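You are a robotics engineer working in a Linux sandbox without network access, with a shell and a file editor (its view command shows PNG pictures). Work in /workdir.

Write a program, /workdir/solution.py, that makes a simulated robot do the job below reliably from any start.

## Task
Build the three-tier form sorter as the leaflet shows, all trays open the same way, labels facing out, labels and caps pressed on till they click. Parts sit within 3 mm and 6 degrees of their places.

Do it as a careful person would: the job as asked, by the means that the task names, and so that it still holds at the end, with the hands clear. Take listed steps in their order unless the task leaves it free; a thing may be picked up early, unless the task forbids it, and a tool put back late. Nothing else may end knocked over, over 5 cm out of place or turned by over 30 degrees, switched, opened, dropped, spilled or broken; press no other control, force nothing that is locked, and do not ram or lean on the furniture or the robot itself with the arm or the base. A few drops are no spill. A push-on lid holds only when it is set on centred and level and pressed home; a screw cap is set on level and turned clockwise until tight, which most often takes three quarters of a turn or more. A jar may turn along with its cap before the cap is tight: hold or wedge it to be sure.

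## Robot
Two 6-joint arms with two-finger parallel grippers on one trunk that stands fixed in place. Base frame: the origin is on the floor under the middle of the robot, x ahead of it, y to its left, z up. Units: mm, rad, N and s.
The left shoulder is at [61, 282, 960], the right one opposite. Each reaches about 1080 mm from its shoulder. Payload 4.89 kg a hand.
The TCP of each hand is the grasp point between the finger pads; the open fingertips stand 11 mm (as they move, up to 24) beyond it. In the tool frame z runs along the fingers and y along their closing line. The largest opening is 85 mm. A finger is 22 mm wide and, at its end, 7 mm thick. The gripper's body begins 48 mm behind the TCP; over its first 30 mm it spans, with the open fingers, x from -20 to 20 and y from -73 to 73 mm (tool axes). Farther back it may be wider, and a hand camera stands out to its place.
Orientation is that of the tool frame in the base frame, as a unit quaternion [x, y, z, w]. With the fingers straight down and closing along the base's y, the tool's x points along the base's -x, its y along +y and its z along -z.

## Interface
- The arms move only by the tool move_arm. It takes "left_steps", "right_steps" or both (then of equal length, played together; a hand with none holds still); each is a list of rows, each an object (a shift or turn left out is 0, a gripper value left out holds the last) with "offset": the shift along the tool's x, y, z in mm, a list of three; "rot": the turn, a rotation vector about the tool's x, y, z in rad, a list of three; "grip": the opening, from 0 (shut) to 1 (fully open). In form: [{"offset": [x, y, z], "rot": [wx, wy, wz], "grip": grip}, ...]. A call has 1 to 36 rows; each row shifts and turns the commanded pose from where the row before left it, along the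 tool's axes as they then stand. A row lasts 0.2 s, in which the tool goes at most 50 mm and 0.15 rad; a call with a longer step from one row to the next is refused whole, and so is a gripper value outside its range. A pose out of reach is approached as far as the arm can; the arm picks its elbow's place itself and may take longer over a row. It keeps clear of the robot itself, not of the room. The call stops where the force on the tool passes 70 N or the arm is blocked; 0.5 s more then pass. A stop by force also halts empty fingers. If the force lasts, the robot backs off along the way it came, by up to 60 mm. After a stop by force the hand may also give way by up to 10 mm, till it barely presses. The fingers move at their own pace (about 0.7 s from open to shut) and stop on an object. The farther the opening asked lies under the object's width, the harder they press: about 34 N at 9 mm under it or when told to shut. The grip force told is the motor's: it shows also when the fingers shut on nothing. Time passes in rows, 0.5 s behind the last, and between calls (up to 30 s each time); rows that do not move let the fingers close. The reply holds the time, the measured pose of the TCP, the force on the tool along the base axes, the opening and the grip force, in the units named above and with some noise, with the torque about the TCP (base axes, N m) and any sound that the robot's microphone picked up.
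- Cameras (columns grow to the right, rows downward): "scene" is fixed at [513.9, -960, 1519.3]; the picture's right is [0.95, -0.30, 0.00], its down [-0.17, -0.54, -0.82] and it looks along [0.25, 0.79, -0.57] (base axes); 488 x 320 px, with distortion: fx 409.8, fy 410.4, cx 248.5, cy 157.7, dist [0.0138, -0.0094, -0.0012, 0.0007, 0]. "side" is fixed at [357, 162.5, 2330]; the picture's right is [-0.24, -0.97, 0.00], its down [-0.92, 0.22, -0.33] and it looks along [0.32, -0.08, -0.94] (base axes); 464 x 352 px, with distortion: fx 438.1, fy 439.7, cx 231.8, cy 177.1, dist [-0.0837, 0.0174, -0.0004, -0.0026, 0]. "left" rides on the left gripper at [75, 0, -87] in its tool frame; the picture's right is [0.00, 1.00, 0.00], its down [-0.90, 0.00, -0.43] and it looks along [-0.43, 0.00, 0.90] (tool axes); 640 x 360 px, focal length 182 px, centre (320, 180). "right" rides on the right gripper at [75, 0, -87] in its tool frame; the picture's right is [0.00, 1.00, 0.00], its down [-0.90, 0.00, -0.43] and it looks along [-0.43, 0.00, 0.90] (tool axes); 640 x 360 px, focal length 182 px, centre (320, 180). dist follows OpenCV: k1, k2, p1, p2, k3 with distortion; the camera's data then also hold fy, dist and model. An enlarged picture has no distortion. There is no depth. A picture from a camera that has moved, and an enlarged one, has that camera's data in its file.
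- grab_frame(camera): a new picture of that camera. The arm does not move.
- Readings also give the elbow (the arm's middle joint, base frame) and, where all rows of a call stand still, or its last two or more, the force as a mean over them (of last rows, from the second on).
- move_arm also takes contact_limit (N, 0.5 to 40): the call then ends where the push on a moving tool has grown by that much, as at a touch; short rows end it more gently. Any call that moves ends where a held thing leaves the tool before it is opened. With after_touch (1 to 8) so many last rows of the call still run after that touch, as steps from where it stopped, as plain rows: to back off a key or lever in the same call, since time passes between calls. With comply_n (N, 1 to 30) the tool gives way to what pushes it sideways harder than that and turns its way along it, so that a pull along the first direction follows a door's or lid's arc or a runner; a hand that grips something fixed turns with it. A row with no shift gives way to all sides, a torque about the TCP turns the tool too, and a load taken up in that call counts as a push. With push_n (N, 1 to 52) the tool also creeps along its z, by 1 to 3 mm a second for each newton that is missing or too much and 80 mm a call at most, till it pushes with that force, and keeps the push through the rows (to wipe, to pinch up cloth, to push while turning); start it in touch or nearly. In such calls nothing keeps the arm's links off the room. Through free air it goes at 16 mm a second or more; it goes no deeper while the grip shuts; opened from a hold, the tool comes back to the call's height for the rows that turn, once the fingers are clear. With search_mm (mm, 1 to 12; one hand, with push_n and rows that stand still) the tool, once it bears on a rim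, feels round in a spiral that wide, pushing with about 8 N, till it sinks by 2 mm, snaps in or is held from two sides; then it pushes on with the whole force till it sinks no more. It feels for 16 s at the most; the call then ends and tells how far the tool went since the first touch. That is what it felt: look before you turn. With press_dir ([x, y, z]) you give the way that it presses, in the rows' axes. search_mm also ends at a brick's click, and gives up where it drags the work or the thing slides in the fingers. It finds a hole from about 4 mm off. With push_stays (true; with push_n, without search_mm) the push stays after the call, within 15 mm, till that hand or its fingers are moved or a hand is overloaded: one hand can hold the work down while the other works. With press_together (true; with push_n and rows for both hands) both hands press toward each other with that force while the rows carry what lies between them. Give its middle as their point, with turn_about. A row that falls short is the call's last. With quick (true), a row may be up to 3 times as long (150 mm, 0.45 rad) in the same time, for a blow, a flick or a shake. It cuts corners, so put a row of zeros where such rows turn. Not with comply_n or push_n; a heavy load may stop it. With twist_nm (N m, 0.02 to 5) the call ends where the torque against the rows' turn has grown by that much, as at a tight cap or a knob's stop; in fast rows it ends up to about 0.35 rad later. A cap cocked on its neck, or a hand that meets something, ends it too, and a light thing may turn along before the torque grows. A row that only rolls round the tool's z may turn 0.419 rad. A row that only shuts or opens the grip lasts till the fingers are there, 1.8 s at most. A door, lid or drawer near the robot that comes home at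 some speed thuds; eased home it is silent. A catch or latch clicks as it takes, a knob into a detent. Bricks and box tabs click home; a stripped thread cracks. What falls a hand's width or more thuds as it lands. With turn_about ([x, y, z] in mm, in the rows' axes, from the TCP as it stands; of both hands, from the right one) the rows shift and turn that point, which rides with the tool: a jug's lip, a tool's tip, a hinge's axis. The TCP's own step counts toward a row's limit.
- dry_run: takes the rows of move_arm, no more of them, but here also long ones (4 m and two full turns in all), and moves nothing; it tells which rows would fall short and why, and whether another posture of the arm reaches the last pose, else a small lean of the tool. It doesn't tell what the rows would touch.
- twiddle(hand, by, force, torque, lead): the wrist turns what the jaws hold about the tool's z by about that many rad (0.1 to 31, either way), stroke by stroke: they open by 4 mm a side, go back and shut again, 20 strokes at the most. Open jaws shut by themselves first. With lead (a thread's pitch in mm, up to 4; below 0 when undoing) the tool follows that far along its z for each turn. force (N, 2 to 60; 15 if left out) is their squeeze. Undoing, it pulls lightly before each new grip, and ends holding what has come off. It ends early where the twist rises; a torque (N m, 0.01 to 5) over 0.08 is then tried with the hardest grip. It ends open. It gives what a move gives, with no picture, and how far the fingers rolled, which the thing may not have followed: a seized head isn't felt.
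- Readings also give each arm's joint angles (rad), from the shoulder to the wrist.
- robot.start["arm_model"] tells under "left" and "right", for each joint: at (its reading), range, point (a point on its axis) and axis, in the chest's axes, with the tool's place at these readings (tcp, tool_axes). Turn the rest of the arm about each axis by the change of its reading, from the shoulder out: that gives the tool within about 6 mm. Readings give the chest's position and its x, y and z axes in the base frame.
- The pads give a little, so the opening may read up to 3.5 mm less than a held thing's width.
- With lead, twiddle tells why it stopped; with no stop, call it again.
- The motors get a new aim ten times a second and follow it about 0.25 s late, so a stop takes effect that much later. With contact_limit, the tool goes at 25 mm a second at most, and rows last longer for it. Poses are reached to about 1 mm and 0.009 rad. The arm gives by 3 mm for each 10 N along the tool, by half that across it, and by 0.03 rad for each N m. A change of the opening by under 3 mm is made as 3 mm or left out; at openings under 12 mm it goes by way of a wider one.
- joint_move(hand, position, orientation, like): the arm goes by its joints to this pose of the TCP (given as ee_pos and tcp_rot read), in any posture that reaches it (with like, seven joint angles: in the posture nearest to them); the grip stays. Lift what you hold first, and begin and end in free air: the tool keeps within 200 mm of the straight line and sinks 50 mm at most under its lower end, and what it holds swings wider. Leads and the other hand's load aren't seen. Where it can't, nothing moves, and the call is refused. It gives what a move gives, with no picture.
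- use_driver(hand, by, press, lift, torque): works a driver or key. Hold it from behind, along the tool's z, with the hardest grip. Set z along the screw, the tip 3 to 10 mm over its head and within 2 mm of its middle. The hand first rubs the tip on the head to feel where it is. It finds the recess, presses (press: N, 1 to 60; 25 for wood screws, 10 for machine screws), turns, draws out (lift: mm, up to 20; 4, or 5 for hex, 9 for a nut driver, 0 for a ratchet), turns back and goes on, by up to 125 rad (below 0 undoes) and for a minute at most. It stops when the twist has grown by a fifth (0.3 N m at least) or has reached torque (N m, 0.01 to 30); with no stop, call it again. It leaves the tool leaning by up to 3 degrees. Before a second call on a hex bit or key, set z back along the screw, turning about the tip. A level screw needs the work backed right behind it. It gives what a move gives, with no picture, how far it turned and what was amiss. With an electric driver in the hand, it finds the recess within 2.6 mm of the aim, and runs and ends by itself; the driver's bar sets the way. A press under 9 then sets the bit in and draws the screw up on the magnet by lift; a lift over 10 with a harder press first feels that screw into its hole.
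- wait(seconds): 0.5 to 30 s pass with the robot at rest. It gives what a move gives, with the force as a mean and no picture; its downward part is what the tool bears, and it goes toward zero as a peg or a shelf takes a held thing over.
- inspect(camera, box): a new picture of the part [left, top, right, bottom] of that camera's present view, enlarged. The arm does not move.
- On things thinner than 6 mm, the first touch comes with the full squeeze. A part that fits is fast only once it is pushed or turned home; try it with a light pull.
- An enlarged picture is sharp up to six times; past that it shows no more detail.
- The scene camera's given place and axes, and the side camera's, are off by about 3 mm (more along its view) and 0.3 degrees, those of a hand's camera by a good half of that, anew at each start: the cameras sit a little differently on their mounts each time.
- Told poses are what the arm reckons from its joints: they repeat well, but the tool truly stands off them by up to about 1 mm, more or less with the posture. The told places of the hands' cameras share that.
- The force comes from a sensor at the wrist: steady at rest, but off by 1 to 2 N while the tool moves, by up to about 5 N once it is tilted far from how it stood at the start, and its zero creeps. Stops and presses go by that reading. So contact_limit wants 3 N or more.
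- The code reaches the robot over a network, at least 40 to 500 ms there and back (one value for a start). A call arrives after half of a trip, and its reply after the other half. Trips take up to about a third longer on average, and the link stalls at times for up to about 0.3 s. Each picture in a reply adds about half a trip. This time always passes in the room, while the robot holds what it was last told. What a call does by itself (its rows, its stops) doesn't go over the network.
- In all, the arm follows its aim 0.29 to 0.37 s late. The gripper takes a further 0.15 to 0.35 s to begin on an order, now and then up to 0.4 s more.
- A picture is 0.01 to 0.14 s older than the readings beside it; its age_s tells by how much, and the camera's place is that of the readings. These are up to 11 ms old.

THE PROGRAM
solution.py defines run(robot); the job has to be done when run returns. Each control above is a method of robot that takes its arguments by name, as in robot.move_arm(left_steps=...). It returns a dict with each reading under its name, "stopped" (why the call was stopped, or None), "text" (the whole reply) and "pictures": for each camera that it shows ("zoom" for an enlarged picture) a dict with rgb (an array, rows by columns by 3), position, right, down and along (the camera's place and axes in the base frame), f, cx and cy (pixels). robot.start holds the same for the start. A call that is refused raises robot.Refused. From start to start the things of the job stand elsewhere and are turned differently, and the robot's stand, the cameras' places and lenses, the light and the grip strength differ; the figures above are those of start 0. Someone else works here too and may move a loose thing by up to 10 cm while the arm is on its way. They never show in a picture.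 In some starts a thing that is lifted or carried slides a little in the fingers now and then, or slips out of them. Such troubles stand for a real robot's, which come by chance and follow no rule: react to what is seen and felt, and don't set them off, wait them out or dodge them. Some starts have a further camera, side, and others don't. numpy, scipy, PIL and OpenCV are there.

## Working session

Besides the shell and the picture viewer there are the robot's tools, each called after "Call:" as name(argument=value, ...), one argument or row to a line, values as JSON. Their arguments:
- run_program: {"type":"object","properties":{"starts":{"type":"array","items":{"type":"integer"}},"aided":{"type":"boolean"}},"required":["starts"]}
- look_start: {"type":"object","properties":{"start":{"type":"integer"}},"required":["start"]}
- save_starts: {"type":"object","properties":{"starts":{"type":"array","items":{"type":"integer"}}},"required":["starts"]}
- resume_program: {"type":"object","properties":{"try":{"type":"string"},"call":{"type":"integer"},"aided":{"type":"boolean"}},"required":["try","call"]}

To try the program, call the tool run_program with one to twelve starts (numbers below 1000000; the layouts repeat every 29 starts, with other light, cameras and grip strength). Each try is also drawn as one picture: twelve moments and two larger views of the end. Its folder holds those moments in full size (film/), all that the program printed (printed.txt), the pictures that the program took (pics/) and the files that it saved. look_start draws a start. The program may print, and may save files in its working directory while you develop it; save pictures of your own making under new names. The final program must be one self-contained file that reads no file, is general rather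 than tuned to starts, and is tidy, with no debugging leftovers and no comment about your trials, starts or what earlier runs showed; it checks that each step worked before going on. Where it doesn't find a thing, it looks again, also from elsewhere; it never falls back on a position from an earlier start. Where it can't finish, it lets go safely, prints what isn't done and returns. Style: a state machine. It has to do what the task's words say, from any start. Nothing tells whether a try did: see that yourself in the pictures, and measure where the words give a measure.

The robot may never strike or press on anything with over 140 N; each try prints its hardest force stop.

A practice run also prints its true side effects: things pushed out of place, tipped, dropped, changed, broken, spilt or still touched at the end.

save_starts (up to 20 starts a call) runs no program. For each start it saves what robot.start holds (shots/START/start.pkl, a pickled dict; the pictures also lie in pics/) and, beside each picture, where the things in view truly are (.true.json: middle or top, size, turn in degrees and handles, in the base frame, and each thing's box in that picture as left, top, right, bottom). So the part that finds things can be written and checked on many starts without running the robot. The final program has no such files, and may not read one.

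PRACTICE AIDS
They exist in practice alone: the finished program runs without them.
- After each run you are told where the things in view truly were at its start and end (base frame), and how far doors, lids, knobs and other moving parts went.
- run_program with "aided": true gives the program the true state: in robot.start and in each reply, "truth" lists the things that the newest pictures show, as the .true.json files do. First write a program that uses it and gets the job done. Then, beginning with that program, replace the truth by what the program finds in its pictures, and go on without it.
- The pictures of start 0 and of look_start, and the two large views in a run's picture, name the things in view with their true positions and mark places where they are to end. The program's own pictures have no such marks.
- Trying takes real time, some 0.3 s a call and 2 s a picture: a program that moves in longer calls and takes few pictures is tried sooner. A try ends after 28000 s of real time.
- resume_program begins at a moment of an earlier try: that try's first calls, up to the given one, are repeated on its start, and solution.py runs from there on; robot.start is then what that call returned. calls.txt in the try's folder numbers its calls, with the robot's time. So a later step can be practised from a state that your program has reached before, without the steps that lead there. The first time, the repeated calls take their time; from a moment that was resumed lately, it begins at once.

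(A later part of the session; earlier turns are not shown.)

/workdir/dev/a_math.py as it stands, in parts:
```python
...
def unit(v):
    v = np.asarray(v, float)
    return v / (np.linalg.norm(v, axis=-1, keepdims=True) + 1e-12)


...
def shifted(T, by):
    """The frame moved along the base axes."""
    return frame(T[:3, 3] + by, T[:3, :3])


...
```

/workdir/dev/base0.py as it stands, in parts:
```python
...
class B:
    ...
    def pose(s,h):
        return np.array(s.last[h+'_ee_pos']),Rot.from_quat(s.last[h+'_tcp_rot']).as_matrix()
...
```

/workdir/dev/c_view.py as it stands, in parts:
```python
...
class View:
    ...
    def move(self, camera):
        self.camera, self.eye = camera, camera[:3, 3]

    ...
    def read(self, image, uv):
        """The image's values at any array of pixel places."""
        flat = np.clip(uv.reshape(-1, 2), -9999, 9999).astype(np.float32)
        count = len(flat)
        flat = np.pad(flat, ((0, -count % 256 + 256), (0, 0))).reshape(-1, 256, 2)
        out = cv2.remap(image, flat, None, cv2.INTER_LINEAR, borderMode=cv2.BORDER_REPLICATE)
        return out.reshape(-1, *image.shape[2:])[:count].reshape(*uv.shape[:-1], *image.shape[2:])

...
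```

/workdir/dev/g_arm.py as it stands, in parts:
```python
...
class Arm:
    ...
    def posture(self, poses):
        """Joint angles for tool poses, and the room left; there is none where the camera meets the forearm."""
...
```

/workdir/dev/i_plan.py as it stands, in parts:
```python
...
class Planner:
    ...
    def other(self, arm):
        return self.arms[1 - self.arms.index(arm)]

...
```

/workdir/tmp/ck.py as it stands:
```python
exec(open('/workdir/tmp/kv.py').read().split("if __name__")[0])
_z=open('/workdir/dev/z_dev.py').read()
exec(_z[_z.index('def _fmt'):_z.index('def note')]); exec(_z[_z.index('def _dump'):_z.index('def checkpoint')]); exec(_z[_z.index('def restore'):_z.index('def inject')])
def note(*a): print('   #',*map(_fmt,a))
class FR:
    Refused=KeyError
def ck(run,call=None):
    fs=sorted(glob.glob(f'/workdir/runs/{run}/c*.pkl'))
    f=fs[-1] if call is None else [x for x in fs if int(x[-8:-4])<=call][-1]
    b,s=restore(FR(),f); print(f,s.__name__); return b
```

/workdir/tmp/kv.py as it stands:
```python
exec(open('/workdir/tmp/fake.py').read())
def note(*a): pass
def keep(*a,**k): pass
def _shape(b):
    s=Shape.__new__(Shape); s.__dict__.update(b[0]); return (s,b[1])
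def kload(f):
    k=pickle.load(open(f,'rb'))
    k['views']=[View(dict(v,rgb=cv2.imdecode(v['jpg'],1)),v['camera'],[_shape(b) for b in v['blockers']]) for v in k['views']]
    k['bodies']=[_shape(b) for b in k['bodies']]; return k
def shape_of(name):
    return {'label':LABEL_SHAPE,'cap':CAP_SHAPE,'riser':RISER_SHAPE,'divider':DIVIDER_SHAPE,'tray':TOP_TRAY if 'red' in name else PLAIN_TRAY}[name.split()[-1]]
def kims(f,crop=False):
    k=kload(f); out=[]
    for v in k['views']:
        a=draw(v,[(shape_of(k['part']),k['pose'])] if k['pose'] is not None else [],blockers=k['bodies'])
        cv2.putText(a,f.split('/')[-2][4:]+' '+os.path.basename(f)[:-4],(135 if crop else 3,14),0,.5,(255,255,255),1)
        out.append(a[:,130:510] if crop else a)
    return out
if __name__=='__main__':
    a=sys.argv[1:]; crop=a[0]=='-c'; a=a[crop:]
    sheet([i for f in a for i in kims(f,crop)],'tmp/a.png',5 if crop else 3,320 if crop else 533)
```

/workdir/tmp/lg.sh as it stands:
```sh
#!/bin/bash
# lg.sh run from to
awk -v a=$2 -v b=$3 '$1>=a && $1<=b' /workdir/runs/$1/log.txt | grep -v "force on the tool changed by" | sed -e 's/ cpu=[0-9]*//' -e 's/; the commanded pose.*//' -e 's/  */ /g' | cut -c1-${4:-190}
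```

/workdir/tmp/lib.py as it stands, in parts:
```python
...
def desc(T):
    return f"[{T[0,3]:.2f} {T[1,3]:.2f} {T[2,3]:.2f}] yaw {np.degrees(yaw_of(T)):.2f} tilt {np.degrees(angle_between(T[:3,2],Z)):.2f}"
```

Call:
run_program(
  starts=[25,28,45,49,58,30,60,32,35,67,73,52],
)

```text
start 25: the program ran to its end; ended at 1274 s after 597 calls; force stops 0; side effects: none; picture: runs/025_start25/film.png
truly, at the start (base frame, mm): blue form tray middle [844.0, 93.0, 758.0], turned -86.0 degrees; riser middle [680.0, 455.0, 784.0], turned -79.0 degrees; riser middle [727.0, -290.0, 784.0], turned -91.0 degrees; riser middle [726.0, 464.0, 784.0], turned -79.0 degrees; riser middle [907.0, 497.0, 784.0], turned -79.0 degrees; green form tray middle [821.0, 329.0, 766.0], turned -79.0 degrees; riser middle [773.0, -290.0, 784.0], turned -91.0 degrees; riser middle [771.0, 472.0, 784.0], turned -79.0 degrees; riser middle [957.0, -293.0, 784.0], turned -91.0 degrees; riser middle [819.0, -291.0, 784.0], turned -91.0 degrees; red form tray middle [844.0, -141.0, 766.0], turned -91.0 degrees; divider middle [842.0, -341.0, 768.0], turned -1.0 degrees; blue label clip middle [1039.0, 374.0, 746.0], turned -142.0 degrees; green label clip middle [696.0, 509.0, 758.0], turned 11.0 degrees; red label clip middle [894.0, 559.0, 754.0], turned -156.0 degrees; corner cap middle [954.0, 469.0, 749.0], turned -14.0 degrees
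truly, at the end (base frame, mm): blue form tray middle [844.0, 94.0, 758.0], turned -86.0 degrees; riser middle [748.0, 178.0, 872.0], turned 175.0 degrees; riser middle [761.0, -3.0, 872.0], turned -7.0 degrees; riser middle [928.0, 191.0, 872.0], turned 34.0 degrees; riser middle [928.0, 191.0, 796.0], turned 154.0 degrees; green form tray middle [844.0, 94.0, 834.0], turned -86.0 degrees; riser middle [761.0, -3.0, 796.0], turned -27.0 degrees; riser middle [748.0, 178.0, 796.0], turned -146.0 degrees; riser middle [940.0, 10.0, 796.0], turned -65.0 degrees; riser middle [941.0, 10.0, 872.0], turned -85.0 degrees; red form tray middle [844.0, 94.0, 910.0], turned -86.0 degrees; divider middle [914.0, 99.0, 916.0], turned -86.0 degrees; blue label clip middle [730.0, 86.0, 766.0], turned -86.0 degrees; green label clip middle [730.0, 86.0, 842.0], turned -86.0 degrees; red label clip middle [730.0, 86.0, 918.0], turned -86.0 degrees; corner cap middle [748.0, 178.0, 931.0], turned 147.0 degrees
Setback: the blue label does not go in
Done: blue label
Done: rear left riser on the blue tray
Done: rear right riser on the blue tray
Done: front left riser on the blue tray
Done: front right riser on the blue tray
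Done: green tray
Setback: the left arm fell short: stopped in row 17 (left hand): the held thing left the tool; the commanded pose is now the measured one
The green label has slipped out of the left hand
Done: green label
Done: rear left riser on the green tray
Done: rear right riser on the green tray
Done: front left riser on the green tray
Done: front right riser on the green tray
Done: red tray
Done: divider
Done: red label
Done: rear left cap on the red tray
Done: rear right cap on the red tray
Done: front left cap on the red tray
Done: front right cap on the red tray
The sorter is built.

start 28: the program ran to its end; ended at 1380 s after 617 calls; force stops 0; side effects: none; picture: runs/025_start28/film.png
truly, at the start (base frame, mm): blue form tray middle [883.0, 47.0, 758.0], turned -86.0 degrees; riser middle [721.0, 422.0, 784.0], turned -86.0 degrees; riser middle [770.0, -338.0, 784.0], turned -85.0 degrees; riser middle [767.0, 425.0, 784.0], turned -86.0 degrees; riser middle [951.0, 438.0, 784.0], turned -86.0 degrees; green form tray middle [846.0, 280.0, 766.0], turned -86.0 degrees; riser middle [816.0, -334.0, 784.0], turned -85.0 degrees; riser middle [813.0, 428.0, 784.0], turned -86.0 degrees; riser middle [1000.0, -319.0, 784.0], turned -85.0 degrees; riser middle [862.0, -331.0, 784.0], turned -85.0 degrees; red form tray middle [873.0, -179.0, 766.0], turned -85.0 degrees; divider middle [889.0, -379.0, 768.0], turned 5.0 degrees; blue label clip middle [922.0, 486.0, 758.0], turned 4.0 degrees; green label clip middle [834.0, 524.0, 750.0], turned -174.0 degrees; red label clip middle [752.0, 512.0, 752.0], turned 115.0 degrees; corner cap middle [1066.0, 398.0, 749.0], turned 15.0 degrees
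truly, at the end (base frame, mm): blue form tray middle [883.0, 47.0, 758.0], turned -86.0 degrees; riser middle [788.0, 131.0, 872.0], turned 174.0 degrees; riser middle [800.0, -50.0, 796.0], turned -46.0 degrees; riser middle [967.0, 143.0, 872.0], turned 73.0 degrees; riser middle [967.0, 144.0, 796.0], turned 174.0 degrees; green form tray middle [884.0, 47.0, 834.0], turned -86.0 degrees; riser middle [800.0, -51.0, 872.0], turned -167.0 degrees; riser middle [787.0, 131.0, 796.0], turned -146.0 degrees; riser middle [979.0, -38.0, 796.0], turned -86.0 degrees; riser middle [980.0, -38.0, 872.0], turned -146.0 degrees; red form tray middle [883.0, 46.0, 910.0], turned -86.0 degrees; divider middle [953.0, 51.0, 916.0], turned 94.0 degrees; blue label clip middle [769.0, 39.0, 766.0], turned -86.0 degrees; green label clip middle [769.0, 39.0, 842.0], turned -86.0 degrees; red label clip middle [769.0, 38.0, 918.0], turned -86.0 degrees; corner cap middle [800.0, -51.0, 931.0], turned -7.0 degrees
Done: blue label
Done: rear left riser on the blue tray
Done: rear right riser on the blue tray
Done: front left riser on the blue tray
Done: front right riser on the blue tray
Done: green tray
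Done: green label
Done: rear left riser on the green tray
Done: rear right riser on the green tray
Done: front left riser on the green tray
Done: front right riser on the green tray
Done: red tray
Setback: the divider was not gripped as meant
Done: divider
Done: red label
Done: rear left cap on the red tray
Done: rear right cap on the red tray
Done: front left cap on the red tray
Done: front right cap on the red tray
The sorter is built.

start 45: the program ran to its end; ended at 856 s after 473 calls; force stops 0; side effects: fs riser10 on the floor; picture: runs/025_start45/film.png
truly, at the start (base frame, mm): blue form tray middle [851.0, -68.0, 758.0], turned -95.0 degrees; riser middle [719.0, 339.0, 784.0], turned -93.0 degrees; riser middle [675.0, -428.0, 784.0], turned -96.0 degrees; riser middle [765.0, 337.0, 784.0], turned -93.0 degrees; riser middle [949.0, 326.0, 784.0], turned -93.0 degrees; green form tray middle [825.0, 183.0, 766.0], turned -93.0 degrees; riser middle [721.0, -433.0, 784.0], turned -96.0 degrees; riser middle [811.0, 334.0, 784.0], turned -93.0 degrees; riser middle [904.0, -453.0, 784.0], turned -96.0 degrees; riser middle [767.0, -438.0, 784.0], turned -96.0 degrees; red form tray middle [805.0, -291.0, 766.0], turned -96.0 degrees; divider middle [784.0, -490.0, 768.0], turned -6.0 degrees; blue label clip middle [1039.0, 225.0, 746.0], turned 38.0 degrees; green label clip middle [723.0, 398.0, 754.0], turned 112.0 degrees; red label clip middle [868.0, 379.0, 754.0], turned -91.0 degrees; corner cap middle [981.0, 277.0, 749.0], turned -47.0 degrees
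truly, at the end (base frame, mm): blue form tray middle [853.0, -68.0, 758.0], turned -95.0 degrees; riser middle [652.0, 389.0, 784.0], turned -101.0 degrees; riser middle [628.0, -260.0, 747.0], turned -95.0 degrees; riser middle [771.0, 30.0, 796.0], turned 100.0 degrees; riser middle [949.0, 16.0, 796.0], turned 146.0 degrees; green form tray middle [853.0, -68.0, 834.0], turned -95.0 degrees; riser middle [357.0, -802.0, 7.0], turned -43.0 degrees; riser middle [743.0, 391.0, 784.0], turned -101.0 degrees; riser middle [935.0, -166.0, 796.0], turned -74.0 degrees; riser middle [756.0, -151.0, 796.0], turned 66.0 degrees; red form tray middle [805.0, -291.0, 766.0], turned -96.0 degrees; divider middle [784.0, -490.0, 768.0], turned -6.0 degrees; blue label clip middle [738.0, -59.0, 766.0], turned -95.0 degrees; green label clip middle [738.0, -58.0, 842.0], turned -95.0 degrees; red label clip middle [797.0, 439.0, 754.0], turned -87.0 degrees; corner cap middle [981.0, 277.0, 749.0], turned -47.0 degrees
Setback: the left camera does not show its fingers
Setback: the left camera does not show its fingers
Setback: the left camera does not show its fingers
Setback: the left camera does not show its fingers
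Setback: the left camera does not show its fingers
Setback: the left camera does not show its fingers
Setback: the left camera does not show its fingers
Setback: the left camera does not show its fingers
Setback: the left camera does not show its fingers
Done: blue label
Done: rear left riser on the blue tray
Done: rear right riser on the blue tray
Done: front left riser on the blue tray
Done: front right riser on the blue tray
Done: green tray
Setback: the green label is not where it was
Done: green label
Setback: the riser is not where it was
Setback: the green tray is not where it was
Setback: the green tray is not where it was
Setback: the green tray is not where it was
Setback: the green tray is not where it was
Setback: the green tray is not where it was
Setback: the green tray is not where it was
Setback: the green tray is not where it was
Setback: the green tray is not where it was
Setback: the green tray is not where it was
Setback: the green tray is not where it was
Setback: the green tray is not where it was
Setback: the green tray is not where it was
Not done: rear left riser on the green tray, rear right riser on the green tray, front left riser on the green tray, front right riser on the green tray, red tray, divider, red label, rear left cap on the red tray, rear right cap on the red tray, front left cap on the red tray, front right cap on the red tray

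start 49: the program ran to its end; ended at 919 s after 517 calls; force stops 0; side effects: none; picture: runs/025_start49/film.png
truly, at the start (base frame, mm): blue form tray middle [820.0, 11.0, 758.0], turned -95.0 degrees; riser middle [664.0, 410.0, 784.0], turned -92.0 degrees; riser middle [696.0, -386.0, 784.0], turned -86.0 degrees; riser middle [710.0, 408.0, 784.0], turned -92.0 degrees; riser middle [894.0, 400.0, 784.0], turned -92.0 degrees; green form tray middle [772.0, 255.0, 766.0], turned -92.0 degrees; riser middle [742.0, -383.0, 784.0], turned -86.0 degrees; riser middle [756.0, 406.0, 784.0], turned -92.0 degrees; riser middle [925.0, -370.0, 784.0], turned -86.0 degrees; riser middle [788.0, -380.0, 784.0], turned -86.0 degrees; red form tray middle [800.0, -229.0, 766.0], turned -86.0 degrees; divider middle [814.0, -428.0, 768.0], turned 4.0 degrees; blue label clip middle [981.0, 462.0, 746.0], turned -160.0 degrees; green label clip middle [700.0, 476.0, 754.0], turned 120.0 degrees; red label clip middle [781.0, 455.0, 758.0], turned -2.0 degrees; corner cap middle [967.0, 233.0, 749.0], turned -113.0 degrees
truly, at the end (base frame, mm): blue form tray middle [821.0, 11.0, 758.0], turned -95.0 degrees; riser middle [739.0, 109.0, 872.0], turned -175.0 degrees; riser middle [725.0, -72.0, 872.0], turned 6.0 degrees; riser middle [918.0, 95.0, 872.0], turned 65.0 degrees; green form tray middle [821.0, 11.0, 834.0], turned -95.0 degrees; riser middle [725.0, -72.0, 796.0], turned -34.0 degrees; riser middle [739.0, 109.0, 796.0], turned -134.0 degrees; riser middle [903.0, -86.0, 796.0], turned -73.0 degrees; riser middle [904.0, -86.0, 872.0], turned 165.0 degrees; red form tray middle [821.0, 11.0, 910.0], turned -95.0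 degrees; divider middle [891.0, 6.0, 916.0], turned -95.0 degrees; blue label clip middle [706.0, 20.0, 766.0], turned -94.0 degrees; green label clip middle [707.0, 21.0, 842.0], turned -95.0 degrees; red label clip middle [707.0, 20.0, 918.0], turned -95.0 degrees; corner cap middle [724.0, -72.0, 931.0], turned -169.0 degrees; corner cap middle [904.0, -87.0, 931.0], turned 55.0 degrees
Done: blue label
Done: rear left riser on the blue tray
Done: rear right riser on the blue tray
Done: front left riser on the blue tray
Done: front right riser on the blue tray
Done: green tray
Done: green label
Done: rear left riser on the green tray
Done: rear right riser on the green tray
Done: front left riser on the green tray
Done: front right riser on the green tray
Done: red tray
Done: divider
Done: red label
Done: rear left cap on the red tray
Done: rear right cap on the red tray
Done: front left cap on the red tray
Done: front right cap on the red tray
The sorter is built.

start 58: the program ran to its end; ended at 1095 s after 567 calls; force stops 0; side effects: none; picture: runs/025_start58/film.png
truly, at the start (base frame, mm): blue form tray middle [830.0, 50.0, 758.0], turned -96.0 degrees; riser middle [713.0, 444.0, 784.0], turned -93.0 degrees; riser middle [672.0, -347.0, 784.0], turned -88.0 degrees; riser middle [759.0, 442.0, 784.0], turned -93.0 degrees; riser middle [943.0, 432.0, 784.0], turned -93.0 degrees; green form tray middle [819.0, 288.0, 766.0], turned -93.0 degrees; riser middle [718.0, -345.0, 784.0], turned -88.0 degrees; riser middle [805.0, 439.0, 784.0], turned -93.0 degrees; riser middle [902.0, -339.0, 784.0], turned -88.0 degrees; riser middle [764.0, -344.0, 784.0], turned -88.0 degrees; red form tray middle [782.0, -193.0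, 766.0], turned -88.0 degrees; divider middle [789.0, -393.0, 768.0], turned 2.0 degrees; blue label clip middle [1090.0, 369.0, 746.0], turned -132.0 degrees; green label clip middle [927.0, 521.0, 750.0], turned -173.0 degrees; red label clip middle [856.0, 513.0, 754.0], turned -67.0 degrees; corner cap middle [851.0, 437.0, 767.0], turned 177.0 degrees
truly, at the end (base frame, mm): blue form tray middle [831.0, 50.0, 758.0], turned -96.0 degrees; riser middle [752.0, 150.0, 872.0], turned -177.0 degrees; riser middle [731.0, -31.0, 872.0], turned 4.0 degrees; riser middle [752.0, 150.0, 796.0], turned 124.0 degrees; riser middle [930.0, 130.0, 796.0], turned 164.0 degrees; green form tray middle [830.0, 50.0, 834.0], turned -97.0 degrees; riser middle [731.0, -30.0, 796.0], turned -37.0 degrees; riser middle [930.0, 129.0, 872.0], turned 43.0 degrees; riser middle [910.0, -51.0, 796.0], turned -76.0 degrees; riser middle [909.0, -51.0, 872.0], turned 144.0 degrees; red form tray middle [831.0, 49.0, 910.0], turned -97.0 degrees; divider middle [900.0, 41.0, 916.0], turned 83.0 degrees; blue label clip middle [717.0, 63.0, 766.0], turned -96.0 degrees; green label clip middle [716.0, 63.0, 842.0], turned -97.0 degrees; red label clip middle [717.0, 62.0, 918.0], turned -97.0 degrees; corner cap middle [931.0, 129.0, 931.0], turned -27.0 degrees
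Done: blue label
Done: rear left riser on the blue tray
Done: rear right riser on the blue tray
Done: front left riser on the blue tray
Done: front right riser on the blue tray
Done: green tray
Done: green label
Done: rear left riser on the green tray
Done: rear right riser on the green tray
Done: front left riser on the green tray
Done: front right riser on the green tray
Setback: the right arm fell short: None
Setback: the right arm fell short: None
Setback: the right arm fell short: None
Done: red tray
Done: divider
Done: red label
Done: rear left cap on the red tray
Done: rear right cap on the red tray
Done: front left cap on the red tray
Done: front right cap on the red tray
The sorter is built.

start 30: the program ran to its end; ended at 1077 s after 543 calls; force stops 0; side effects: none; picture: runs/025_start30/film.png
truly, at the start (base frame, mm): blue form tray middle [872.0, 144.0, 758.0], turned -81.0 degrees; riser middle [671.0, 504.0, 784.0], turned -83.0 degrees; riser middle [769.0, -254.0, 784.0], turned -83.0 degrees; riser middle [717.0, 510.0, 784.0], turned -83.0 degrees; riser middle [899.0, 534.0, 784.0], turned -83.0 degrees; green form tray middle [804.0, 370.0, 766.0], turned -83.0 degrees; riser middle [814.0, -249.0, 784.0], turned -83.0 degrees; riser middle [762.0, 516.0, 784.0], turned -83.0 degrees; riser middle [997.0, -228.0, 784.0], turned -83.0 degrees; riser middle [860.0, -244.0, 784.0], turned -83.0 degrees; red form tray middle [866.0, -92.0, 766.0], turned -83.0 degrees; divider middle [889.0, -291.0, 768.0], turned 7.0 degrees; blue label clip middle [996.0, 506.0, 746.0], turned -6.0 degrees; green label clip middle [727.0, 556.0, 754.0], turned -150.0 degrees; red label clip middle [782.0, 593.0, 754.0], turned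 -104.0 degrees; corner cap middle [808.0, 522.0, 767.0], turned -173.0 degrees
truly, at the end (base frame, mm): blue form tray middle [872.0, 144.0, 758.0], turned -80.0 degrees; riser middle [769.0, 218.0, 872.0], turned 179.0 degrees; riser middle [799.0, 39.0, 796.0], turned -161.0 degrees; riser middle [946.0, 248.0, 796.0], turned 159.0 degrees; green form tray middle [872.0, 143.0, 834.0], turned -80.0 degrees; riser middle [799.0, 39.0, 872.0], turned 21.0 degrees; riser middle [768.0, 218.0, 796.0], turned 119.0 degrees; riser middle [976.0, 69.0, 796.0], turned -80.0 degrees; riser middle [976.0, 69.0, 872.0], turned -141.0 degrees; red form tray middle [872.0, 143.0, 910.0], turned -81.0 degrees; divider middle [941.0, 155.0, 916.0], turned 99.0 degrees; blue label clip middle [759.0, 125.0, 766.0], turned -80.0 degrees; green label clip middle [759.0, 124.0, 842.0], turned -81.0 degrees; red label clip middle [759.0, 124.0, 918.0], turned -80.0 degrees; corner cap middle [946.0, 248.0, 931.0], turned 150.0 degrees; corner cap middle [976.0, 68.0, 931.0], turned -171.0 degrees
Done: blue label
Done: rear left riser on the blue tray
Done: rear right riser on the blue tray
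Done: front left riser on the blue tray
Done: front right riser on the blue tray
Done: green tray
Done: green label
Done: rear left riser on the green tray
Done: rear right riser on the green tray
Done: front left riser on the green tray
Done: front right riser on the green tray
Done: red tray
Done: divider
Done: red label
Done: rear left cap on the red tray
Done: rear right cap on the red tray
Done: front left cap on the red tray
Done: front right cap on the red tray
The sorter is built.

start 60: the program ran to its end; ended at 1369 s after 593 calls; force stops 0; side effects: none; picture: runs/025_start60/film.png
truly, at the start (base frame, mm): blue form tray middle [774.0, -15.0, 758.0], turned -90.0 degrees; riser middle [689.0, 371.0, 784.0], turned -93.0 degrees; riser middle [670.0, -410.0, 784.0], turned -92.0 degrees; riser middle [735.0, 369.0, 784.0], turned -93.0 degrees; riser middle [918.0, 360.0, 784.0], turned -93.0 degrees; green form tray middle [797.0, 216.0, 766.0], turned -93.0 degrees; riser middle [716.0, -411.0, 784.0], turned -92.0 degrees; riser middle [780.0, 367.0, 784.0], turned -93.0 degrees; riser middle [900.0, -417.0, 784.0], turned -92.0 degrees; riser middle [762.0, -413.0, 784.0], turned -92.0 degrees; red form tray middle [790.0, -264.0, 766.0], turned -92.0 degrees; divider middle [783.0, -464.0, 768.0], turned -2.0 degrees; blue label clip middle [1084.0, 218.0, 746.0], turned 33.0 degrees; green label clip middle [916.0, 443.0, 752.0], turned -146.0 degrees; red label clip middle [769.0, 433.0, 754.0], turned 141.0 degrees; corner cap middle [973.0, 201.0, 749.0], turned 92.0 degrees
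truly, at the end (base frame, mm): blue form tray middle [775.0, -15.0, 758.0], turned -90.0 degrees; riser middle [686.0, 75.0, 796.0], turned -149.0 degrees; riser middle [686.0, -106.0, 796.0], turned 71.0 degrees; riser middle [687.0, 75.0, 872.0], turned 170.0 degrees; riser middle [866.0, 75.0, 796.0], turned -50.0 degrees; green form tray middle [776.0, -16.0, 834.0], turned -90.0 degrees; riser middle [686.0, -107.0, 872.0], turned 30.0 degrees; riser middle [866.0, -106.0, 796.0], turned -89.0 degrees; riser middle [866.0, -107.0, 872.0], turned 71.0 degrees; red form tray middle [776.0, -16.0, 910.0], turned -90.0 degrees; divider middle [846.0, -16.0, 916.0], turned 90.0 degrees; blue label clip middle [661.0, -15.0, 766.0], turned -90.0 degrees; green label clip middle [661.0, -16.0, 842.0], turned -90.0 degrees; red label clip middle [661.0, -16.0, 918.0], turned -90.0 degrees; corner cap middle [686.0, -107.0, 931.0], turned -133.0 degrees; corner cap middle [866.0, -107.0, 931.0], turned -20.0 degrees
Done: blue label
Done: rear left riser on the blue tray
Done: rear right riser on the blue tray
Done: front left riser on the blue tray
Done: front right riser on the blue tray
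Done: green tray
Done: green label
Done: rear left riser on the green tray
Done: rear right riser on the green tray
Done: front left riser on the green tray
Done: front right riser on the green tray
Done: red tray
Done: divider
Done: red label
Done: rear left cap on the red tray
Done: rear right cap on the red tray
Done: front left cap on the red tray
Done: front right cap on the red tray
The sorter is built.

start 32: the program ran to its end; ended at 1048 s after 551 calls; force stops 0; side effects: none; picture: runs/025_start32/film.png
truly, at the start (base frame, mm): blue form tray middle [857.0, 70.0, 758.0], turned -94.0 degrees; riser middle [729.0, 453.0, 784.0], turned -90.0 degrees; riser middle [718.0, -311.0, 784.0], turned -93.0 degrees; riser middle [775.0, 452.0, 784.0], turned -90.0 degrees; riser middle [959.0, 452.0, 784.0], turned -90.0 degrees; green form tray middle [843.0, 302.0, 766.0], turned -90.0 degrees; riser middle [764.0, -314.0, 784.0], turned -93.0 degrees; riser middle [821.0, 452.0, 784.0], turned -90.0 degrees; riser middle [947.0, -325.0, 784.0], turned -93.0 degrees; riser middle [810.0, -317.0, 784.0], turned -93.0 degrees; red form tray middle [841.0, -168.0, 766.0], turned -93.0 degrees; divider middle [830.0, -368.0, 768.0], turned -3.0 degrees; blue label clip middle [1060.0, 425.0, 746.0], turned -20.0 degrees; green label clip middle [760.0, 537.0, 752.0], turned 68.0 degrees; red label clip middle [959.0, 515.0, 754.0], turned -89.0 degrees; corner cap middle [924.0, 491.0, 757.0], turned -146.0 degrees
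truly, at the end (base frame, mm): blue form tray middle [858.0, 70.0, 758.0], turned -95.0 degrees; riser middle [777.0, 167.0, 872.0], turned -174.0 degrees; riser middle [763.0, -15.0, 872.0], turned 6.0 degrees; riser middle [776.0, 168.0, 796.0], turned -133.0 degrees; riser middle [955.0, 153.0, 796.0], turned 166.0 degrees; green form tray middle [859.0, 70.0, 834.0], turned -95.0 degrees; riser middle [762.0, -14.0, 796.0], turned -35.0 degrees; riser middle [956.0, 153.0, 872.0], turned 45.0 degrees; riser middle [941.0, -28.0, 796.0], turned -114.0 degrees; riser middle [942.0, -28.0, 872.0], turned -179.0 degrees; red form tray middle [859.0, 70.0, 910.0], turned -95.0 degrees; divider middle [929.0, 65.0, 916.0], turned 85.0 degrees; blue label clip middle [744.0, 79.0, 766.0], turned -95.0 degrees; green label clip middle [744.0, 79.0, 842.0], turned -94.0 degrees; red label clip middle [745.0, 79.0, 918.0], turned -95.0 degrees; corner cap middle [956.0, 153.0, 931.0], turned 104.0 degrees
Done: blue label
Done: rear left riser on the blue tray
Done: rear right riser on the blue tray
Done: front left riser on the blue tray
Done: front right riser on the blue tray
Done: green tray
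Done: green label
Done: rear left riser on the green tray
Done: rear right riser on the green tray
Done: front left riser on the green tray
Done: front right riser on the green tray
Done: red tray
Done: divider
Done: red label
Done: rear left cap on the red tray
Done: rear right cap on the red tray
Done: front left cap on the red tray
Done: front right cap on the red tray
The sorter is built.

start 35: the program ran to its end; ended at 993 s after 517 calls; force stops 0; side effects: none; picture: runs/025_start35/film.png
truly, at the start (base frame, mm): blue form tray middle [823.0, -32.0, 758.0], turned -92.0 degrees; riser middle [695.0, 362.0, 784.0], turned -90.0 degrees; riser middle [683.0, -411.0, 784.0], turned -91.0 degrees; riser middle [741.0, 362.0, 784.0], turned -90.0 degrees; riser middle [925.0, 361.0, 784.0], turned -90.0 degrees; green form tray middle [810.0, 211.0, 766.0], turned -90.0 degrees; riser middle [729.0, -411.0, 784.0], turned -91.0 degrees; riser middle [787.0, 362.0, 784.0], turned -90.0 degrees; riser middle [913.0, -415.0, 784.0], turned -91.0 degrees; riser middle [775.0, -412.0, 784.0], turned -91.0 degrees; red form tray middle [801.0, -263.0, 766.0], turned -91.0 degrees; divider middle [798.0, -463.0, 768.0], turned -1.0 degrees; blue label clip middle [1009.0, 271.0, 746.0], turned 42.0 degrees; green label clip middle [900.0, 443.0, 753.0], turned -139.0 degrees; red label clip middle [735.0, 410.0, 754.0], turned -66.0 degrees; corner cap middle [878.0, 393.0, 757.0], turned -115.0 degrees
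truly, at the end (base frame, mm): blue form tray middle [824.0, -32.0, 758.0], turned -92.0 degrees; riser middle [738.0, 62.0, 872.0], turned 168.0 degrees; riser middle [731.0, -119.0, 872.0], turned 7.0 degrees; riser middle [738.0, 62.0, 796.0], turned -152.0 degrees; riser middle [918.0, 55.0, 796.0], turned 148.0 degrees; green form tray middle [824.0, -32.0, 834.0], turned -92.0 degrees; riser middle [731.0, -120.0, 796.0], turned -33.0 degrees; riser middle [918.0, 55.0, 872.0], turned 68.0 degrees; riser middle [910.0, -127.0, 796.0], turned -72.0 degrees; riser middle [910.0, -126.0, 872.0], turned 148.0 degrees; red form tray middle [824.0, -32.0, 910.0], turned -92.0 degrees; divider middle [895.0, -34.0, 916.0], turned -92.0 degrees; blue label clip middle [709.0, -27.0, 766.0], turned -92.0 degrees; green label clip middle [709.0, -28.0, 842.0], turned -92.0 degrees; red label clip middle [710.0, -27.0, 918.0], turned -92.0 degrees; corner cap middle [738.0, 63.0, 931.0], turned 106.0 degrees
Done: blue label
Done: rear left riser on the blue tray
Done: rear right riser on the blue tray
Done: front left riser on the blue tray
Done: front right riser on the blue tray
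Done: green tray
Done: green label
Done: rear left riser on the green tray
Done: rear right riser on the green tray
Done: front left riser on the green tray
Done: front right riser on the green tray
Done: red tray
Done: divider
Done: red label
Done: rear left cap on the red tray
Done: rear right cap on the red tray
Done: front left cap on the red tray
Done: front right cap on the red tray
The sorter is built.

start 67: the program ran to its end; ended at 521 s after 263 calls; force stops 0; side effects: none; picture: runs/025_start67/film.png
truly, at the start (base frame, mm): blue form tray middle [831.0, -102.0, 758.0], turned -86.0 degrees; riser middle [715.0, 300.0, 784.0], turned -94.0 degrees; riser middle [650.0, -493.0, 784.0], turned -90.0 degrees; riser middle [761.0, 296.0, 784.0], turned -94.0 degrees; riser middle [945.0, 283.0, 784.0], turned -94.0 degrees; green form tray middle [819.0, 142.0, 766.0], turned -94.0 degrees; riser middle [696.0, -493.0, 784.0], turned -90.0 degrees; riser middle [807.0, 293.0, 784.0], turned -94.0 degrees; riser middle [880.0, -494.0, 784.0], turned -90.0 degrees; riser middle [742.0, -493.0, 784.0], turned -90.0 degrees; red form tray middle [765.0, -343.0, 766.0], turned -90.0 degrees; divider middle [764.0, -543.0, 768.0], turned 0.0 degrees; blue label clip middle [1058.0, 214.0, 746.0], turned -98.0 degrees; green label clip middle [766.0, 360.0, 754.0], turned 39.0 degrees; red label clip middle [686.0, 383.0, 746.0], turned 38.0 degrees; corner cap middle [893.0, 257.0, 757.0], turned -167.0 degrees
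truly, at the end (base frame, mm): blue form tray middle [833.0, -102.0, 758.0], turned -86.0 degrees; riser middle [736.0, -18.0, 796.0], turned 34.0 degrees; riser middle [650.0, -493.0, 784.0], turned -90.0 degrees; riser middle [761.0, 296.0, 784.0], turned -94.0 degrees; riser middle [916.0, -5.0, 796.0], turned 155.0 degrees; green form tray middle [818.0, 141.0, 766.0], turned -94.0 degrees; riser middle [696.0, -493.0, 784.0], turned -90.0 degrees; riser middle [807.0, 293.0, 784.0], turned -94.0 degrees; riser middle [929.0, -186.0, 796.0], turned -167.0 degrees; riser middle [750.0, -199.0, 796.0], turned -46.0 degrees; red form tray middle [765.0, -343.0, 766.0], turned -90.0 degrees; divider middle [764.0, -543.0, 768.0], turned 0.0 degrees; blue label clip middle [718.0, -110.0, 766.0], turned -86.0 degrees; green label clip middle [766.0, 360.0, 754.0], turned 39.0 degrees; red label clip middle [686.0, 383.0, 746.0], turned 38.0 degrees; corner cap middle [891.0, 257.0, 757.0], turned -166.0 degrees
Done: blue label
Done: rear left riser on the blue tray
Done: rear right riser on the blue tray
Done: front left riser on the blue tray
Done: front right riser on the blue tray
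Setback: the left arm fell short: None
Setback: the left arm fell short: None
Setback: the left arm fell short: None
Setback: the left arm fell short: None
Setback: the left arm fell short: None
Setback: the left arm fell short: None
Setback: the left arm fell short: None
Setback: the left arm fell short: None
Setback: the left arm fell short: None
Setback: the left arm fell short: None
Setback: the left arm fell short: None
Setback: the left arm fell short: None
Setback: the left arm fell short: None
Not done: green tray, green label, rear left riser on the green tray, rear right riser on the green tray, front left riser on the green tray, front right riser on the green tray, red tray, divider, red label, rear left cap on the red tray, rear right cap on the red tray, front left cap on the red tray, front right cap on the red tray

start 73: the program ran to its end; ended at 1387 s after 576 calls; force stops 0; side effects: none; picture: runs/025_start73/film.png
truly, at the start (base frame, mm): blue form tray middle [863.0, 35.0, 758.0], turned 90.0 degrees; riser middle [665.0, 404.0, 784.0], turned -87.0 degrees; riser middle [706.0, -365.0, 784.0], turned -87.0 degrees; riser middle [711.0, 406.0, 784.0], turned -87.0 degrees; riser middle [894.0, 416.0, 784.0], turned -87.0 degrees; green form tray middle [825.0, 271.0, 766.0], turned 96.0 degrees; riser middle [752.0, -363.0, 784.0], turned -87.0 degrees; riser middle [757.0, 408.0, 784.0], turned -87.0 degrees; riser middle [936.0, -353.0, 784.0], turned -87.0 degrees; riser middle [798.0, -360.0, 784.0], turned -87.0 degrees; red form tray middle [813.0, -209.0, 766.0], turned -87.0 degrees; divider middle [824.0, -409.0, 768.0], turned 3.0 degrees; blue label clip middle [1004.0, 297.0, 746.0], turned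 162.0 degrees; green label clip middle [669.0, 466.0, 754.0], turned -164.0 degrees; red label clip middle [850.0, 485.0, 754.0], turned 143.0 degrees; corner cap middle [932.0, 448.0, 752.0], turned 10.0 degrees
truly, at the end (base frame, mm): blue form tray middle [863.0, 35.0, 758.0], turned 90.0 degrees; riser middle [953.0, 125.0, 872.0], turned 49.0 degrees; riser middle [952.0, -56.0, 872.0], turned 169.0 degrees; riser middle [773.0, 127.0, 872.0], turned -149.0 degrees; riser middle [953.0, 125.0, 796.0], turned 170.0 degrees; green form tray middle [863.0, 35.0, 834.0], turned 90.0 degrees; riser middle [772.0, -55.0, 796.0], turned 70.0 degrees; riser middle [773.0, 126.0, 796.0], turned -149.0 degrees; riser middle [952.0, -57.0, 796.0], turned -91.0 degrees; riser middle [772.0, -55.0, 872.0], turned 30.0 degrees; red form tray middle [863.0, 35.0, 910.0], turned 90.0 degrees; divider middle [793.0, 34.0, 916.0], turned 90.0 degrees; blue label clip middle [978.0, 34.0, 766.0], turned 90.0 degrees; green label clip middle [978.0, 34.0, 842.0], turned 90.0 degrees; red label clip middle [977.0, 34.0, 918.0], turned 90.0 degrees; corner cap middle [953.0, 125.0, 931.0], turned 107.0 degrees
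Done: blue label
Done: rear left riser on the blue tray
Done: rear right riser on the blue tray
Done: front left riser on the blue tray
Done: front right riser on the blue tray
Done: green tray
Done: green label
Done: rear left riser on the green tray
Done: rear right riser on the green tray
Done: front left riser on the green tray
Done: front right riser on the green tray
Done: red tray
Done: divider
Done: red label
Done: rear left cap on the red tray
Done: rear right cap on the red tray
Done: front left cap on the red tray
Done: front right cap on the red tray
The sorter is built.

start 52: the program ran to its end; ended at 1528 s after 726 calls; force stops 0; side effects: none; picture: runs/025_start52/film.png
truly, at the start (base frame, mm): blue form tray middle [830.0, 96.0, 758.0], turned -86.0 degrees; riser middle [665.0, 475.0, 784.0], turned -88.0 degrees; riser middle [686.0, -311.0, 784.0], turned -87.0 degrees; riser middle [711.0, 477.0, 784.0], turned -88.0 degrees; riser middle [895.0, 485.0, 784.0], turned -88.0 degrees; green form tray middle [770.0, 338.0, 766.0], turned 98.0 degrees; riser middle [732.0, -309.0, 784.0], turned -87.0 degrees; riser middle [757.0, 479.0, 784.0], turned -88.0 degrees; riser middle [916.0, -298.0, 784.0], turned -87.0 degrees; riser middle [778.0, -306.0, 784.0], turned -87.0 degrees; red form tray middle [792.0, -155.0, 766.0], turned -87.0 degrees; divider middle [804.0, -355.0, 768.0], turned 3.0 degrees; blue label clip middle [890.0, 531.0, 754.0], turned -38.0 degrees; green label clip middle [696.0, 542.0, 754.0], turned 50.0 degrees; red label clip middle [783.0, 565.0, 752.0], turned -68.0 degrees; corner cap middle [947.0, 479.0, 749.0], turned -125.0 degrees
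truly, at the end (base frame, mm): blue form tray middle [830.0, 97.0, 758.0], turned -86.0 degrees; riser middle [665.0, 475.0, 784.0], turned -88.0 degrees; riser middle [686.0, -311.0, 784.0], turned -87.0 degrees; riser middle [711.0, 477.0, 784.0], turned -88.0 degrees; riser middle [914.0, 194.0, 796.0], turned 174.0 degrees; green form tray middle [764.0, 373.0, 775.0], turned 101.0 degrees; riser middle [747.0, 0.0, 796.0], turned -26.0 degrees; riser middle [735.0, 181.0, 796.0], turned -145.0 degrees; riser middle [926.0, 12.0, 796.0], turned -86.0 degrees; riser middle [778.0, -306.0, 784.0], turned -87.0 degrees; red form tray middle [792.0, -155.0, 766.0], turned -87.0 degrees; divider middle [804.0, -355.0, 768.0], turned 3.0 degrees; blue label clip middle [716.0, 89.0, 766.0], turned -86.0 degrees; green label clip middle [696.0, 542.0, 754.0], turned 50.0 degrees; red label clip middle [783.0, 565.0, 752.0], turned -68.0 degrees; corner cap middle [947.0, 479.0, 749.0], turned -125.0 degrees
Setback: the left arm fell short: stopped in row 14 (left hand): the held thing left the tool; the commanded pose is now the measured one
The blue label has slipped out of the left hand
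Setback: the blue tray is not where it was
Setback: the blue tray is not where it was
Done: blue label
Done: rear left riser on the blue tray
Done: rear right riser on the blue tray
Done: front left riser on the blue tray
Done: front right riser on the blue tray
Setback: the left arm fell short: stopped in row 5 (left hand): the held thing left the tool; the commanded pose is now the measured one
The green tray has slipped out of the left hand
Setback: the left arm fell short: stopped in row 4 (left hand): the held thing left the tool; the commanded pose is now the measured one
The green tray has slipped out of the left hand
Not done: green tray, green label, rear left riser on the green tray, rear right riser on the green tray, front left riser on the green tray, front right riser on the green tray, red tray, divider, red label, rear left cap on the red tray, rear right cap on the red tray, front left cap on the red tray, front right cap on the red tray
```

```bash
cd /workdir; tmp/lg.sh 025_start45 0 110 170 | grep -v -E "stock|sighting|==|at home" | head -50; ls runs/025_start45/pics | head -12; grep -h gains runs/025_*/log.txt | awk '{print $NF}' | tr '\n' ' '
```

```text
 4 SETBACK the left camera does not show its fingers
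 8 SETBACK the left camera does not show its fingers
 12 SETBACK the left camera does not show its fingers
 16 SETBACK the left camera does not show its fingers
 20 SETBACK the left camera does not show its fingers
 24 SETBACK the left camera does not show its fingers
 28 SETBACK the left camera does not show its fingers
 32 SETBACK the left camera does not show its fingers
 36 SETBACK the left camera does not show its fingers
 40 gains left [98.0 99.0 103.0] 0.99
 42 gains right [108.0 96.0 96.0] 0.97
 73 recognised blue label <1038.8 225.4 745.8 x[-0. 0. 1.] z[ 0.61 -0.79 0. ]> 2.58 0.44 True False
 73 plan blue label 3.56 10.16 inf 2.32
 73 move blue label left 3.56 19.60 False <1021.9 212.2 771.3 x[0.66 0.51 0.56] z[ 0.44 0.34 -0.83]> <649.7 37.3 745.8 x[ 0. -0. 1.] z[-1. 0.08 0. ]>
 75 refit blue label [-0.5 -0.9 0.3] [-0.0 -0.0 -0.0] 0.99 62 1.00
 78 gripped False [0.3 -0.1 0.6] [-0.003 0.001 0.006] 19.90 [0.8 1.5 0.9]
 83 in hand blue label [-0.1 -0.5 -0.4] [0.0 0.0 -0.001] 0.91 0.91 63
 85 laid True [0.0 -0.0 -0.2] [-0.003 0.007 0.002] [-0.3 -2.1 1.9]
 87 plan blue label 3.92 2.32 6.24 1.60
 87 move blue label right 3.92 57.60 True <640.5 38.0 761.5 x[ 0.55 -0.04 0.83] z[ 0.83 -0.07 -0.56]> <737.1 -58.2 765.9 x[ 1. -0.08 -0. ] z[ 0. -0. 1.]>
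 90 refit blue label [1.4 0.3 -0.0] [0.0 0.003 0.004] 0.93 97 1.00
 93 gripped False [-0.5 -0.5 -0.3] [-0.0 0.001 -0.004] 58.10 [-0.2 0.2 0.3]
 96 in hand blue label [0.1 0.0 0.4] [-0.001 -0.011 0.002] 0.87 0.87 95
 99 refit blue tray [0.3 -0.8 0.5] [-0.0 0.0 -0.002] 0.64 384 1.00
 99 in hand blue label [-0.1 0.0 0.3] [-0.001 -0.014 0.002] 0.98 0.98 95
 100 over [-0.4 0.1 13.1] [0.005 -0.003 -0.001] [-0.3 -0.1 1.3]
 101 down True [-0.3 -0.4 1.6] [0.005 -0.0 -0.001] [-0.4 0.7 2.0]
 104 refit blue label [0.1 0.1 0.5] [-0.0 0.008 -0.002] 0.95 97 1.00
 107 touch right True [-0.4 0.1 1.8] [-0.4 0.1 1.0]
 108 pushed 18 [-0.3 0.3 1.4] [-4.7 -2.4 18.2] False None
 109 reply {'heard': 'snap'}
 109 pushed 30 [-0.2 -0.0 0.4] [-9.0 -4.0 30.8] True None
000_left.json
000_left.png
000_right.json
000_right.png
000_scene.json
000_scene.png
000_side.json
000_side.png
003_zoom.json
003_zoom.png
004_zoom.json
004_zoom.png
0.96 0.99 0.95 0.97 0.97 0.99 0.96 0.98 0.97 0.97 0.99 0.97 0.97 0.99 0.95 0.97 0.97 0.99 0.97 0.98 0.97 0.98 0.95 0.99 
```

```bash
cd /workdir && tmp/lg.sh 025_start67 125 185 250 | grep -v -E "stock|sighting|at home" | head -50; echo; tmp/lg.sh 025_start58 0 999 250 | grep -B6 -A3 SETBACK | head -60
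```

```text
 125 refit blue tray [0.1 -1.0 -1.1] [-0.001 0.0 -0.003] 0.76 352 0.95
 125 in hand riser [0.17 0.184 -0.037] [0.002 0.011 -0.0] 0.64 0.64 99
 125 == insert t=250
 126 over [-0.2 0.9 16.9] [-0.004 -0.006 -0.006] [0.6 -0.3 0.5]
 127 down True [-0.4 0.2 1.1] [-0.004 0.002 0.003] [0.5 0.0 1.8]
 129 == check t=258
 130 refit riser [-0.6 -0.5 1.2] [0.005 0.005 -0.0] 0.75 105 1.00
 130 == tick t=258
 130 == choose t=258
 130 plan riser 0.80 0.06 0.86 0.74
 130 move front right riser on the blue tray right 0.80 14.00 True <741.2 -493.5 799.7 x[-0.76 0.65 0. ] z[-0. 0. -1.]> <748.2 -200.4 796.0 x[1. 0.07 0. ] z[0. 0. 1.]>
 130 == fetch t=258
 133 refit riser [0.5 0.0 0.1] [0.0 0.0 -0.0] 0.74 106 1.00
 136 gripped False [0.2 -0.6 0.2] [-0.002 0.0 -0.0] 13.90 [-0.1 -0.2 0.2]
 137 == carry t=279
 139 in hand riser [-0.6 -0.2 0.0] [0.001 0.012 0.0] 0.70 0.70 101
 139 == line_up t=284
 142 refit blue tray [0.7 1.7 -0.3] [0.002 -0.001 0.007] 0.85 274 0.89
 142 in hand riser [-0.5 -0.3 -0.2] [0.001 0.017 0.0] 0.64 0.64 101
 142 == insert t=286
 143 over [-0.1 -0.3 17.2] [0.005 -0.0 -0.006] [-0.4 -0.3 -0.2]
 144 down True [0.2 -0.3 0.7] [0.005 -0.002 0.004] [0.0 0.1 1.1]
 146 == check t=294
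 147 refit riser [0.6 0.6 1.3] [-0.0 -0.002 0.0] 0.85 106 1.00
 147 == tick t=294
 147 == choose t=294
 147 plan green tray 0.71 0.27 0.99 0.65
 147 move green tray left 0.71 3.00 True <824.3 221.4 783.3 x[-1. 0.07 0. ] z[-0. -0. -1.]> <832.6 -101.9 816.0 x[1. 0.07 0. ] z[0. 0. 1.]>
 147 == fetch t=294
 150 refit green tray [1.3 0.7 0.1] [-0.004 0.001 -0.002] 0.79 450 1.00
 153 gripped False [0.0 -0.3 -0.3] [0.002 0.001 0.004] 3.70 [0.1 -0.2 3.4]
 154 == carry t=309
 156 in hand green tray [-0.2 0.1 -0.8] [-0.009 -0.003 -0.001] 0.73 0.73 239
 156 == line_up t=313
 158 SETBACK the left arm fell short: None
 158 == recover t=317
 159 == carry t=318
 161 in hand green tray [-0.3 0.1 -0.8] [-0.009 -0.002 -0.0] 0.68 0.68 239
 161 == line_up t=320
 163 SETBACK the left arm fell short: None
 163 == recover t=324
 166 refit blue tray [-0.4 -0.1 -0.1] [-0.0 0.0 -0.002] 0.77 254 0.98
 166 == carry t=330
 170 in hand green tray [-0.4 0.1 -0.8] [-0.009 -0.002 -0.0] 0.73 0.73 239
 170 == line_up t=341
 172 SETBACK the left arm fell short: None
 172 == recover t=344
 173 == carry t=345
 175 in hand green tray [-0.3 0.1 -0.8] [-0.009 -0.001 -0.0] 0.70 0.70 239
 175 == line_up t=347

 311 == fetch t=604
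 313 refit red tray [1.8 -0.2 0.1] [0.003 0.0 0.0] 0.78 538 1.00
 316 gripped False [0.2 -0.2 -0.0] [-0.005 0.004 -0.002] 3.60 [0.3 -0.2 -0.1]
 317 == carry t=616
 319 in hand red tray [-0.2 -0.0 -0.9] [0.009 0.005 0.002] 0.64 0.64 270
 319 == line_up t=620
 321 SETBACK the right arm fell short: None
 321 == recover t=623
 322 == carry t=625
 324 in hand red tray [-0.2 -0.0 -1.1] [0.012 0.001 0.0] 0.65 0.65 270
 324 == line_up t=627
 326 SETBACK the right arm fell short: None
 326 == recover t=630
 329 refit green tray [-1.3 -1.3 -0.2] [-0.0 0.0 0.007] 0.60 239 0.94
 329 == carry t=635
 333 in hand red tray [-0.7 0.8 -3.2] [-0.021 0.008 0.003] 0.57 0.73 293
 333 == line_up t=644
 335 SETBACK the right arm fell short: None
 335 == recover t=647
 336 == carry t=648
 338 in hand red tray [-0.1 -0.1 -0.9] [0.01 0.005 0.002] 0.67 0.67 270
```

```bash
cd /workdir && grep -E "^ *(15[5-9]) " runs/025_start67/calls.txt | cut -c1-900; head -c 600 runs/025_start67/calls.txt; ls runs/025_start67 | grep -v -E "^[ck][0-9]"; cat > tmp/t.py <<'EOF'
exec(open('/workdir/tmp/ck.py').read())
for run,cs in (('025_start67',(156,158)),('025_start58',(319,321))):
  for c in cs:
    b=ck(run,c); a=b.move.arm
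    print(desc(a.pose),a.posture(a.pose[None]), desc(b.planner.other(a).pose))
    part=b.part
    aside = unit((part.pose - a.pose)[:3, 3] @ part.pose[:3, 1] * part.pose[:3, 1]) * 70 + 24 * Z
    over = shifted(b.place, Z * (part.kind.entry + 12) + aside)@a.hold
    print(' goal',desc(over),a.posture(over[None]))
print(a.kinematics.range.T, a.kinematics.lateral)
EOF
python3 tmp/t.py
```

```text
155 312.8 s move_arm
156 313.1 s grab_frame
157 316.1 s move_arm
158 317.3 s move_arm
159 318.5 s move_arm
1 2.6 s move_arm
2 4.8 s move_arm
3 5.2 s inspect
4 5.6 s inspect
5 6.1 s inspect
6 6.6 s inspect
7 7.0 s grab_frame
8 7.5 s grab_frame
9 8.7 s inspect
10 9.1 s inspect
11 10.2 s inspect
12 10.6 s inspect
13 11.8 s inspect
14 12.2 s inspect
15 15.2 s move_arm
16 18.2 s move_arm
17 18.5 s inspect
18 18.9 s inspect
19 22.5 s move_arm
20 22.8 s inspect
21 23.2 s inspect
22 23.7 s grab_frame
23 29.4 s move_arm
24 32.9 s move_arm
25 33.1 s inspect
26 33.6 s inspect
27 37.0 s move_arm
28 37.3 s inspect
29 37.9 s inspect
30 38.3 s grab_frame
31 41.7 s move_arm
32 42.0 s inspect
33 46.8 s move_arm
34 calls.txt
film
film.png
log.txt
pics
printed.txt
solution.py
/workdir/runs/025_start67/c0156.pkl line_up
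[826.57 -19.93 907.20] yaw -175.84 tilt 179.59 (array([[0.37, 1.11, 0.46, 1.58, 1.56, 0.44]]), array([0.34])) [419.40 -298.40 1070.00] yaw -177.48 tilt 179.74
 goal [831.98 -90.27 901.63] yaw -175.80 tilt 179.47 (array([[0.44, 1.35, 0.  , 1.35, 1.56, 0.51]]), array([-0.12]))
/workdir/runs/025_start67/c0158.pkl recover
[828.20 -62.30 903.50] yaw -175.87 tilt 179.64 (array([[0.41, 1.34, 0.  , 1.35, 1.57, 0.48]]), array([-0.12])) [419.40 -298.40 1070.00] yaw -177.48 tilt 179.74
 goal [831.95 -90.27 901.56] yaw -175.80 tilt 179.47 (array([[0.44, 1.35, 0.  , 1.35, 1.56, 0.51]]), array([-0.12]))
/workdir/runs/025_start58/c0319.pkl line_up
[820.42 -31.00 981.15] yaw 173.47 tilt 179.81 (array([[0.31, 0.98, 0.53, 1.5 , 1.57, 0.43]]), array([0.41])) [420.00 300.10 1070.50] yaw 176.10 tilt 180.00
 goal [829.25 38.12 977.05] yaw 173.46 tilt 179.46 (array([[0.38, 1.25, 0.  , 1.26, 1.56, 0.5 ]]), array([-0.12]))
/workdir/runs/025_start58/c0321.pkl recover
[826.20 28.60 977.60] yaw 173.35 tilt 179.33 (array([[0.38, 1.25, 0.  , 1.26, 1.56, 0.49]]), array([-0.12])) [420.00 300.10 1070.50] yaw 176.10 tilt 180.00
 goal [829.40 38.10 977.60] yaw 173.46 tilt 179.46 (array([[0.38, 1.25, 0.  , 1.26, 1.56, 0.5 ]]), array([-0.12]))
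[[-2.97 -1.66  0.03 -1.15 -2.97 -3.05]
 [ 2.97  1.95  2.86  4.76  2.97  3.05]] [  0.   137.99   6.96   7.   133.97 133.99]
```

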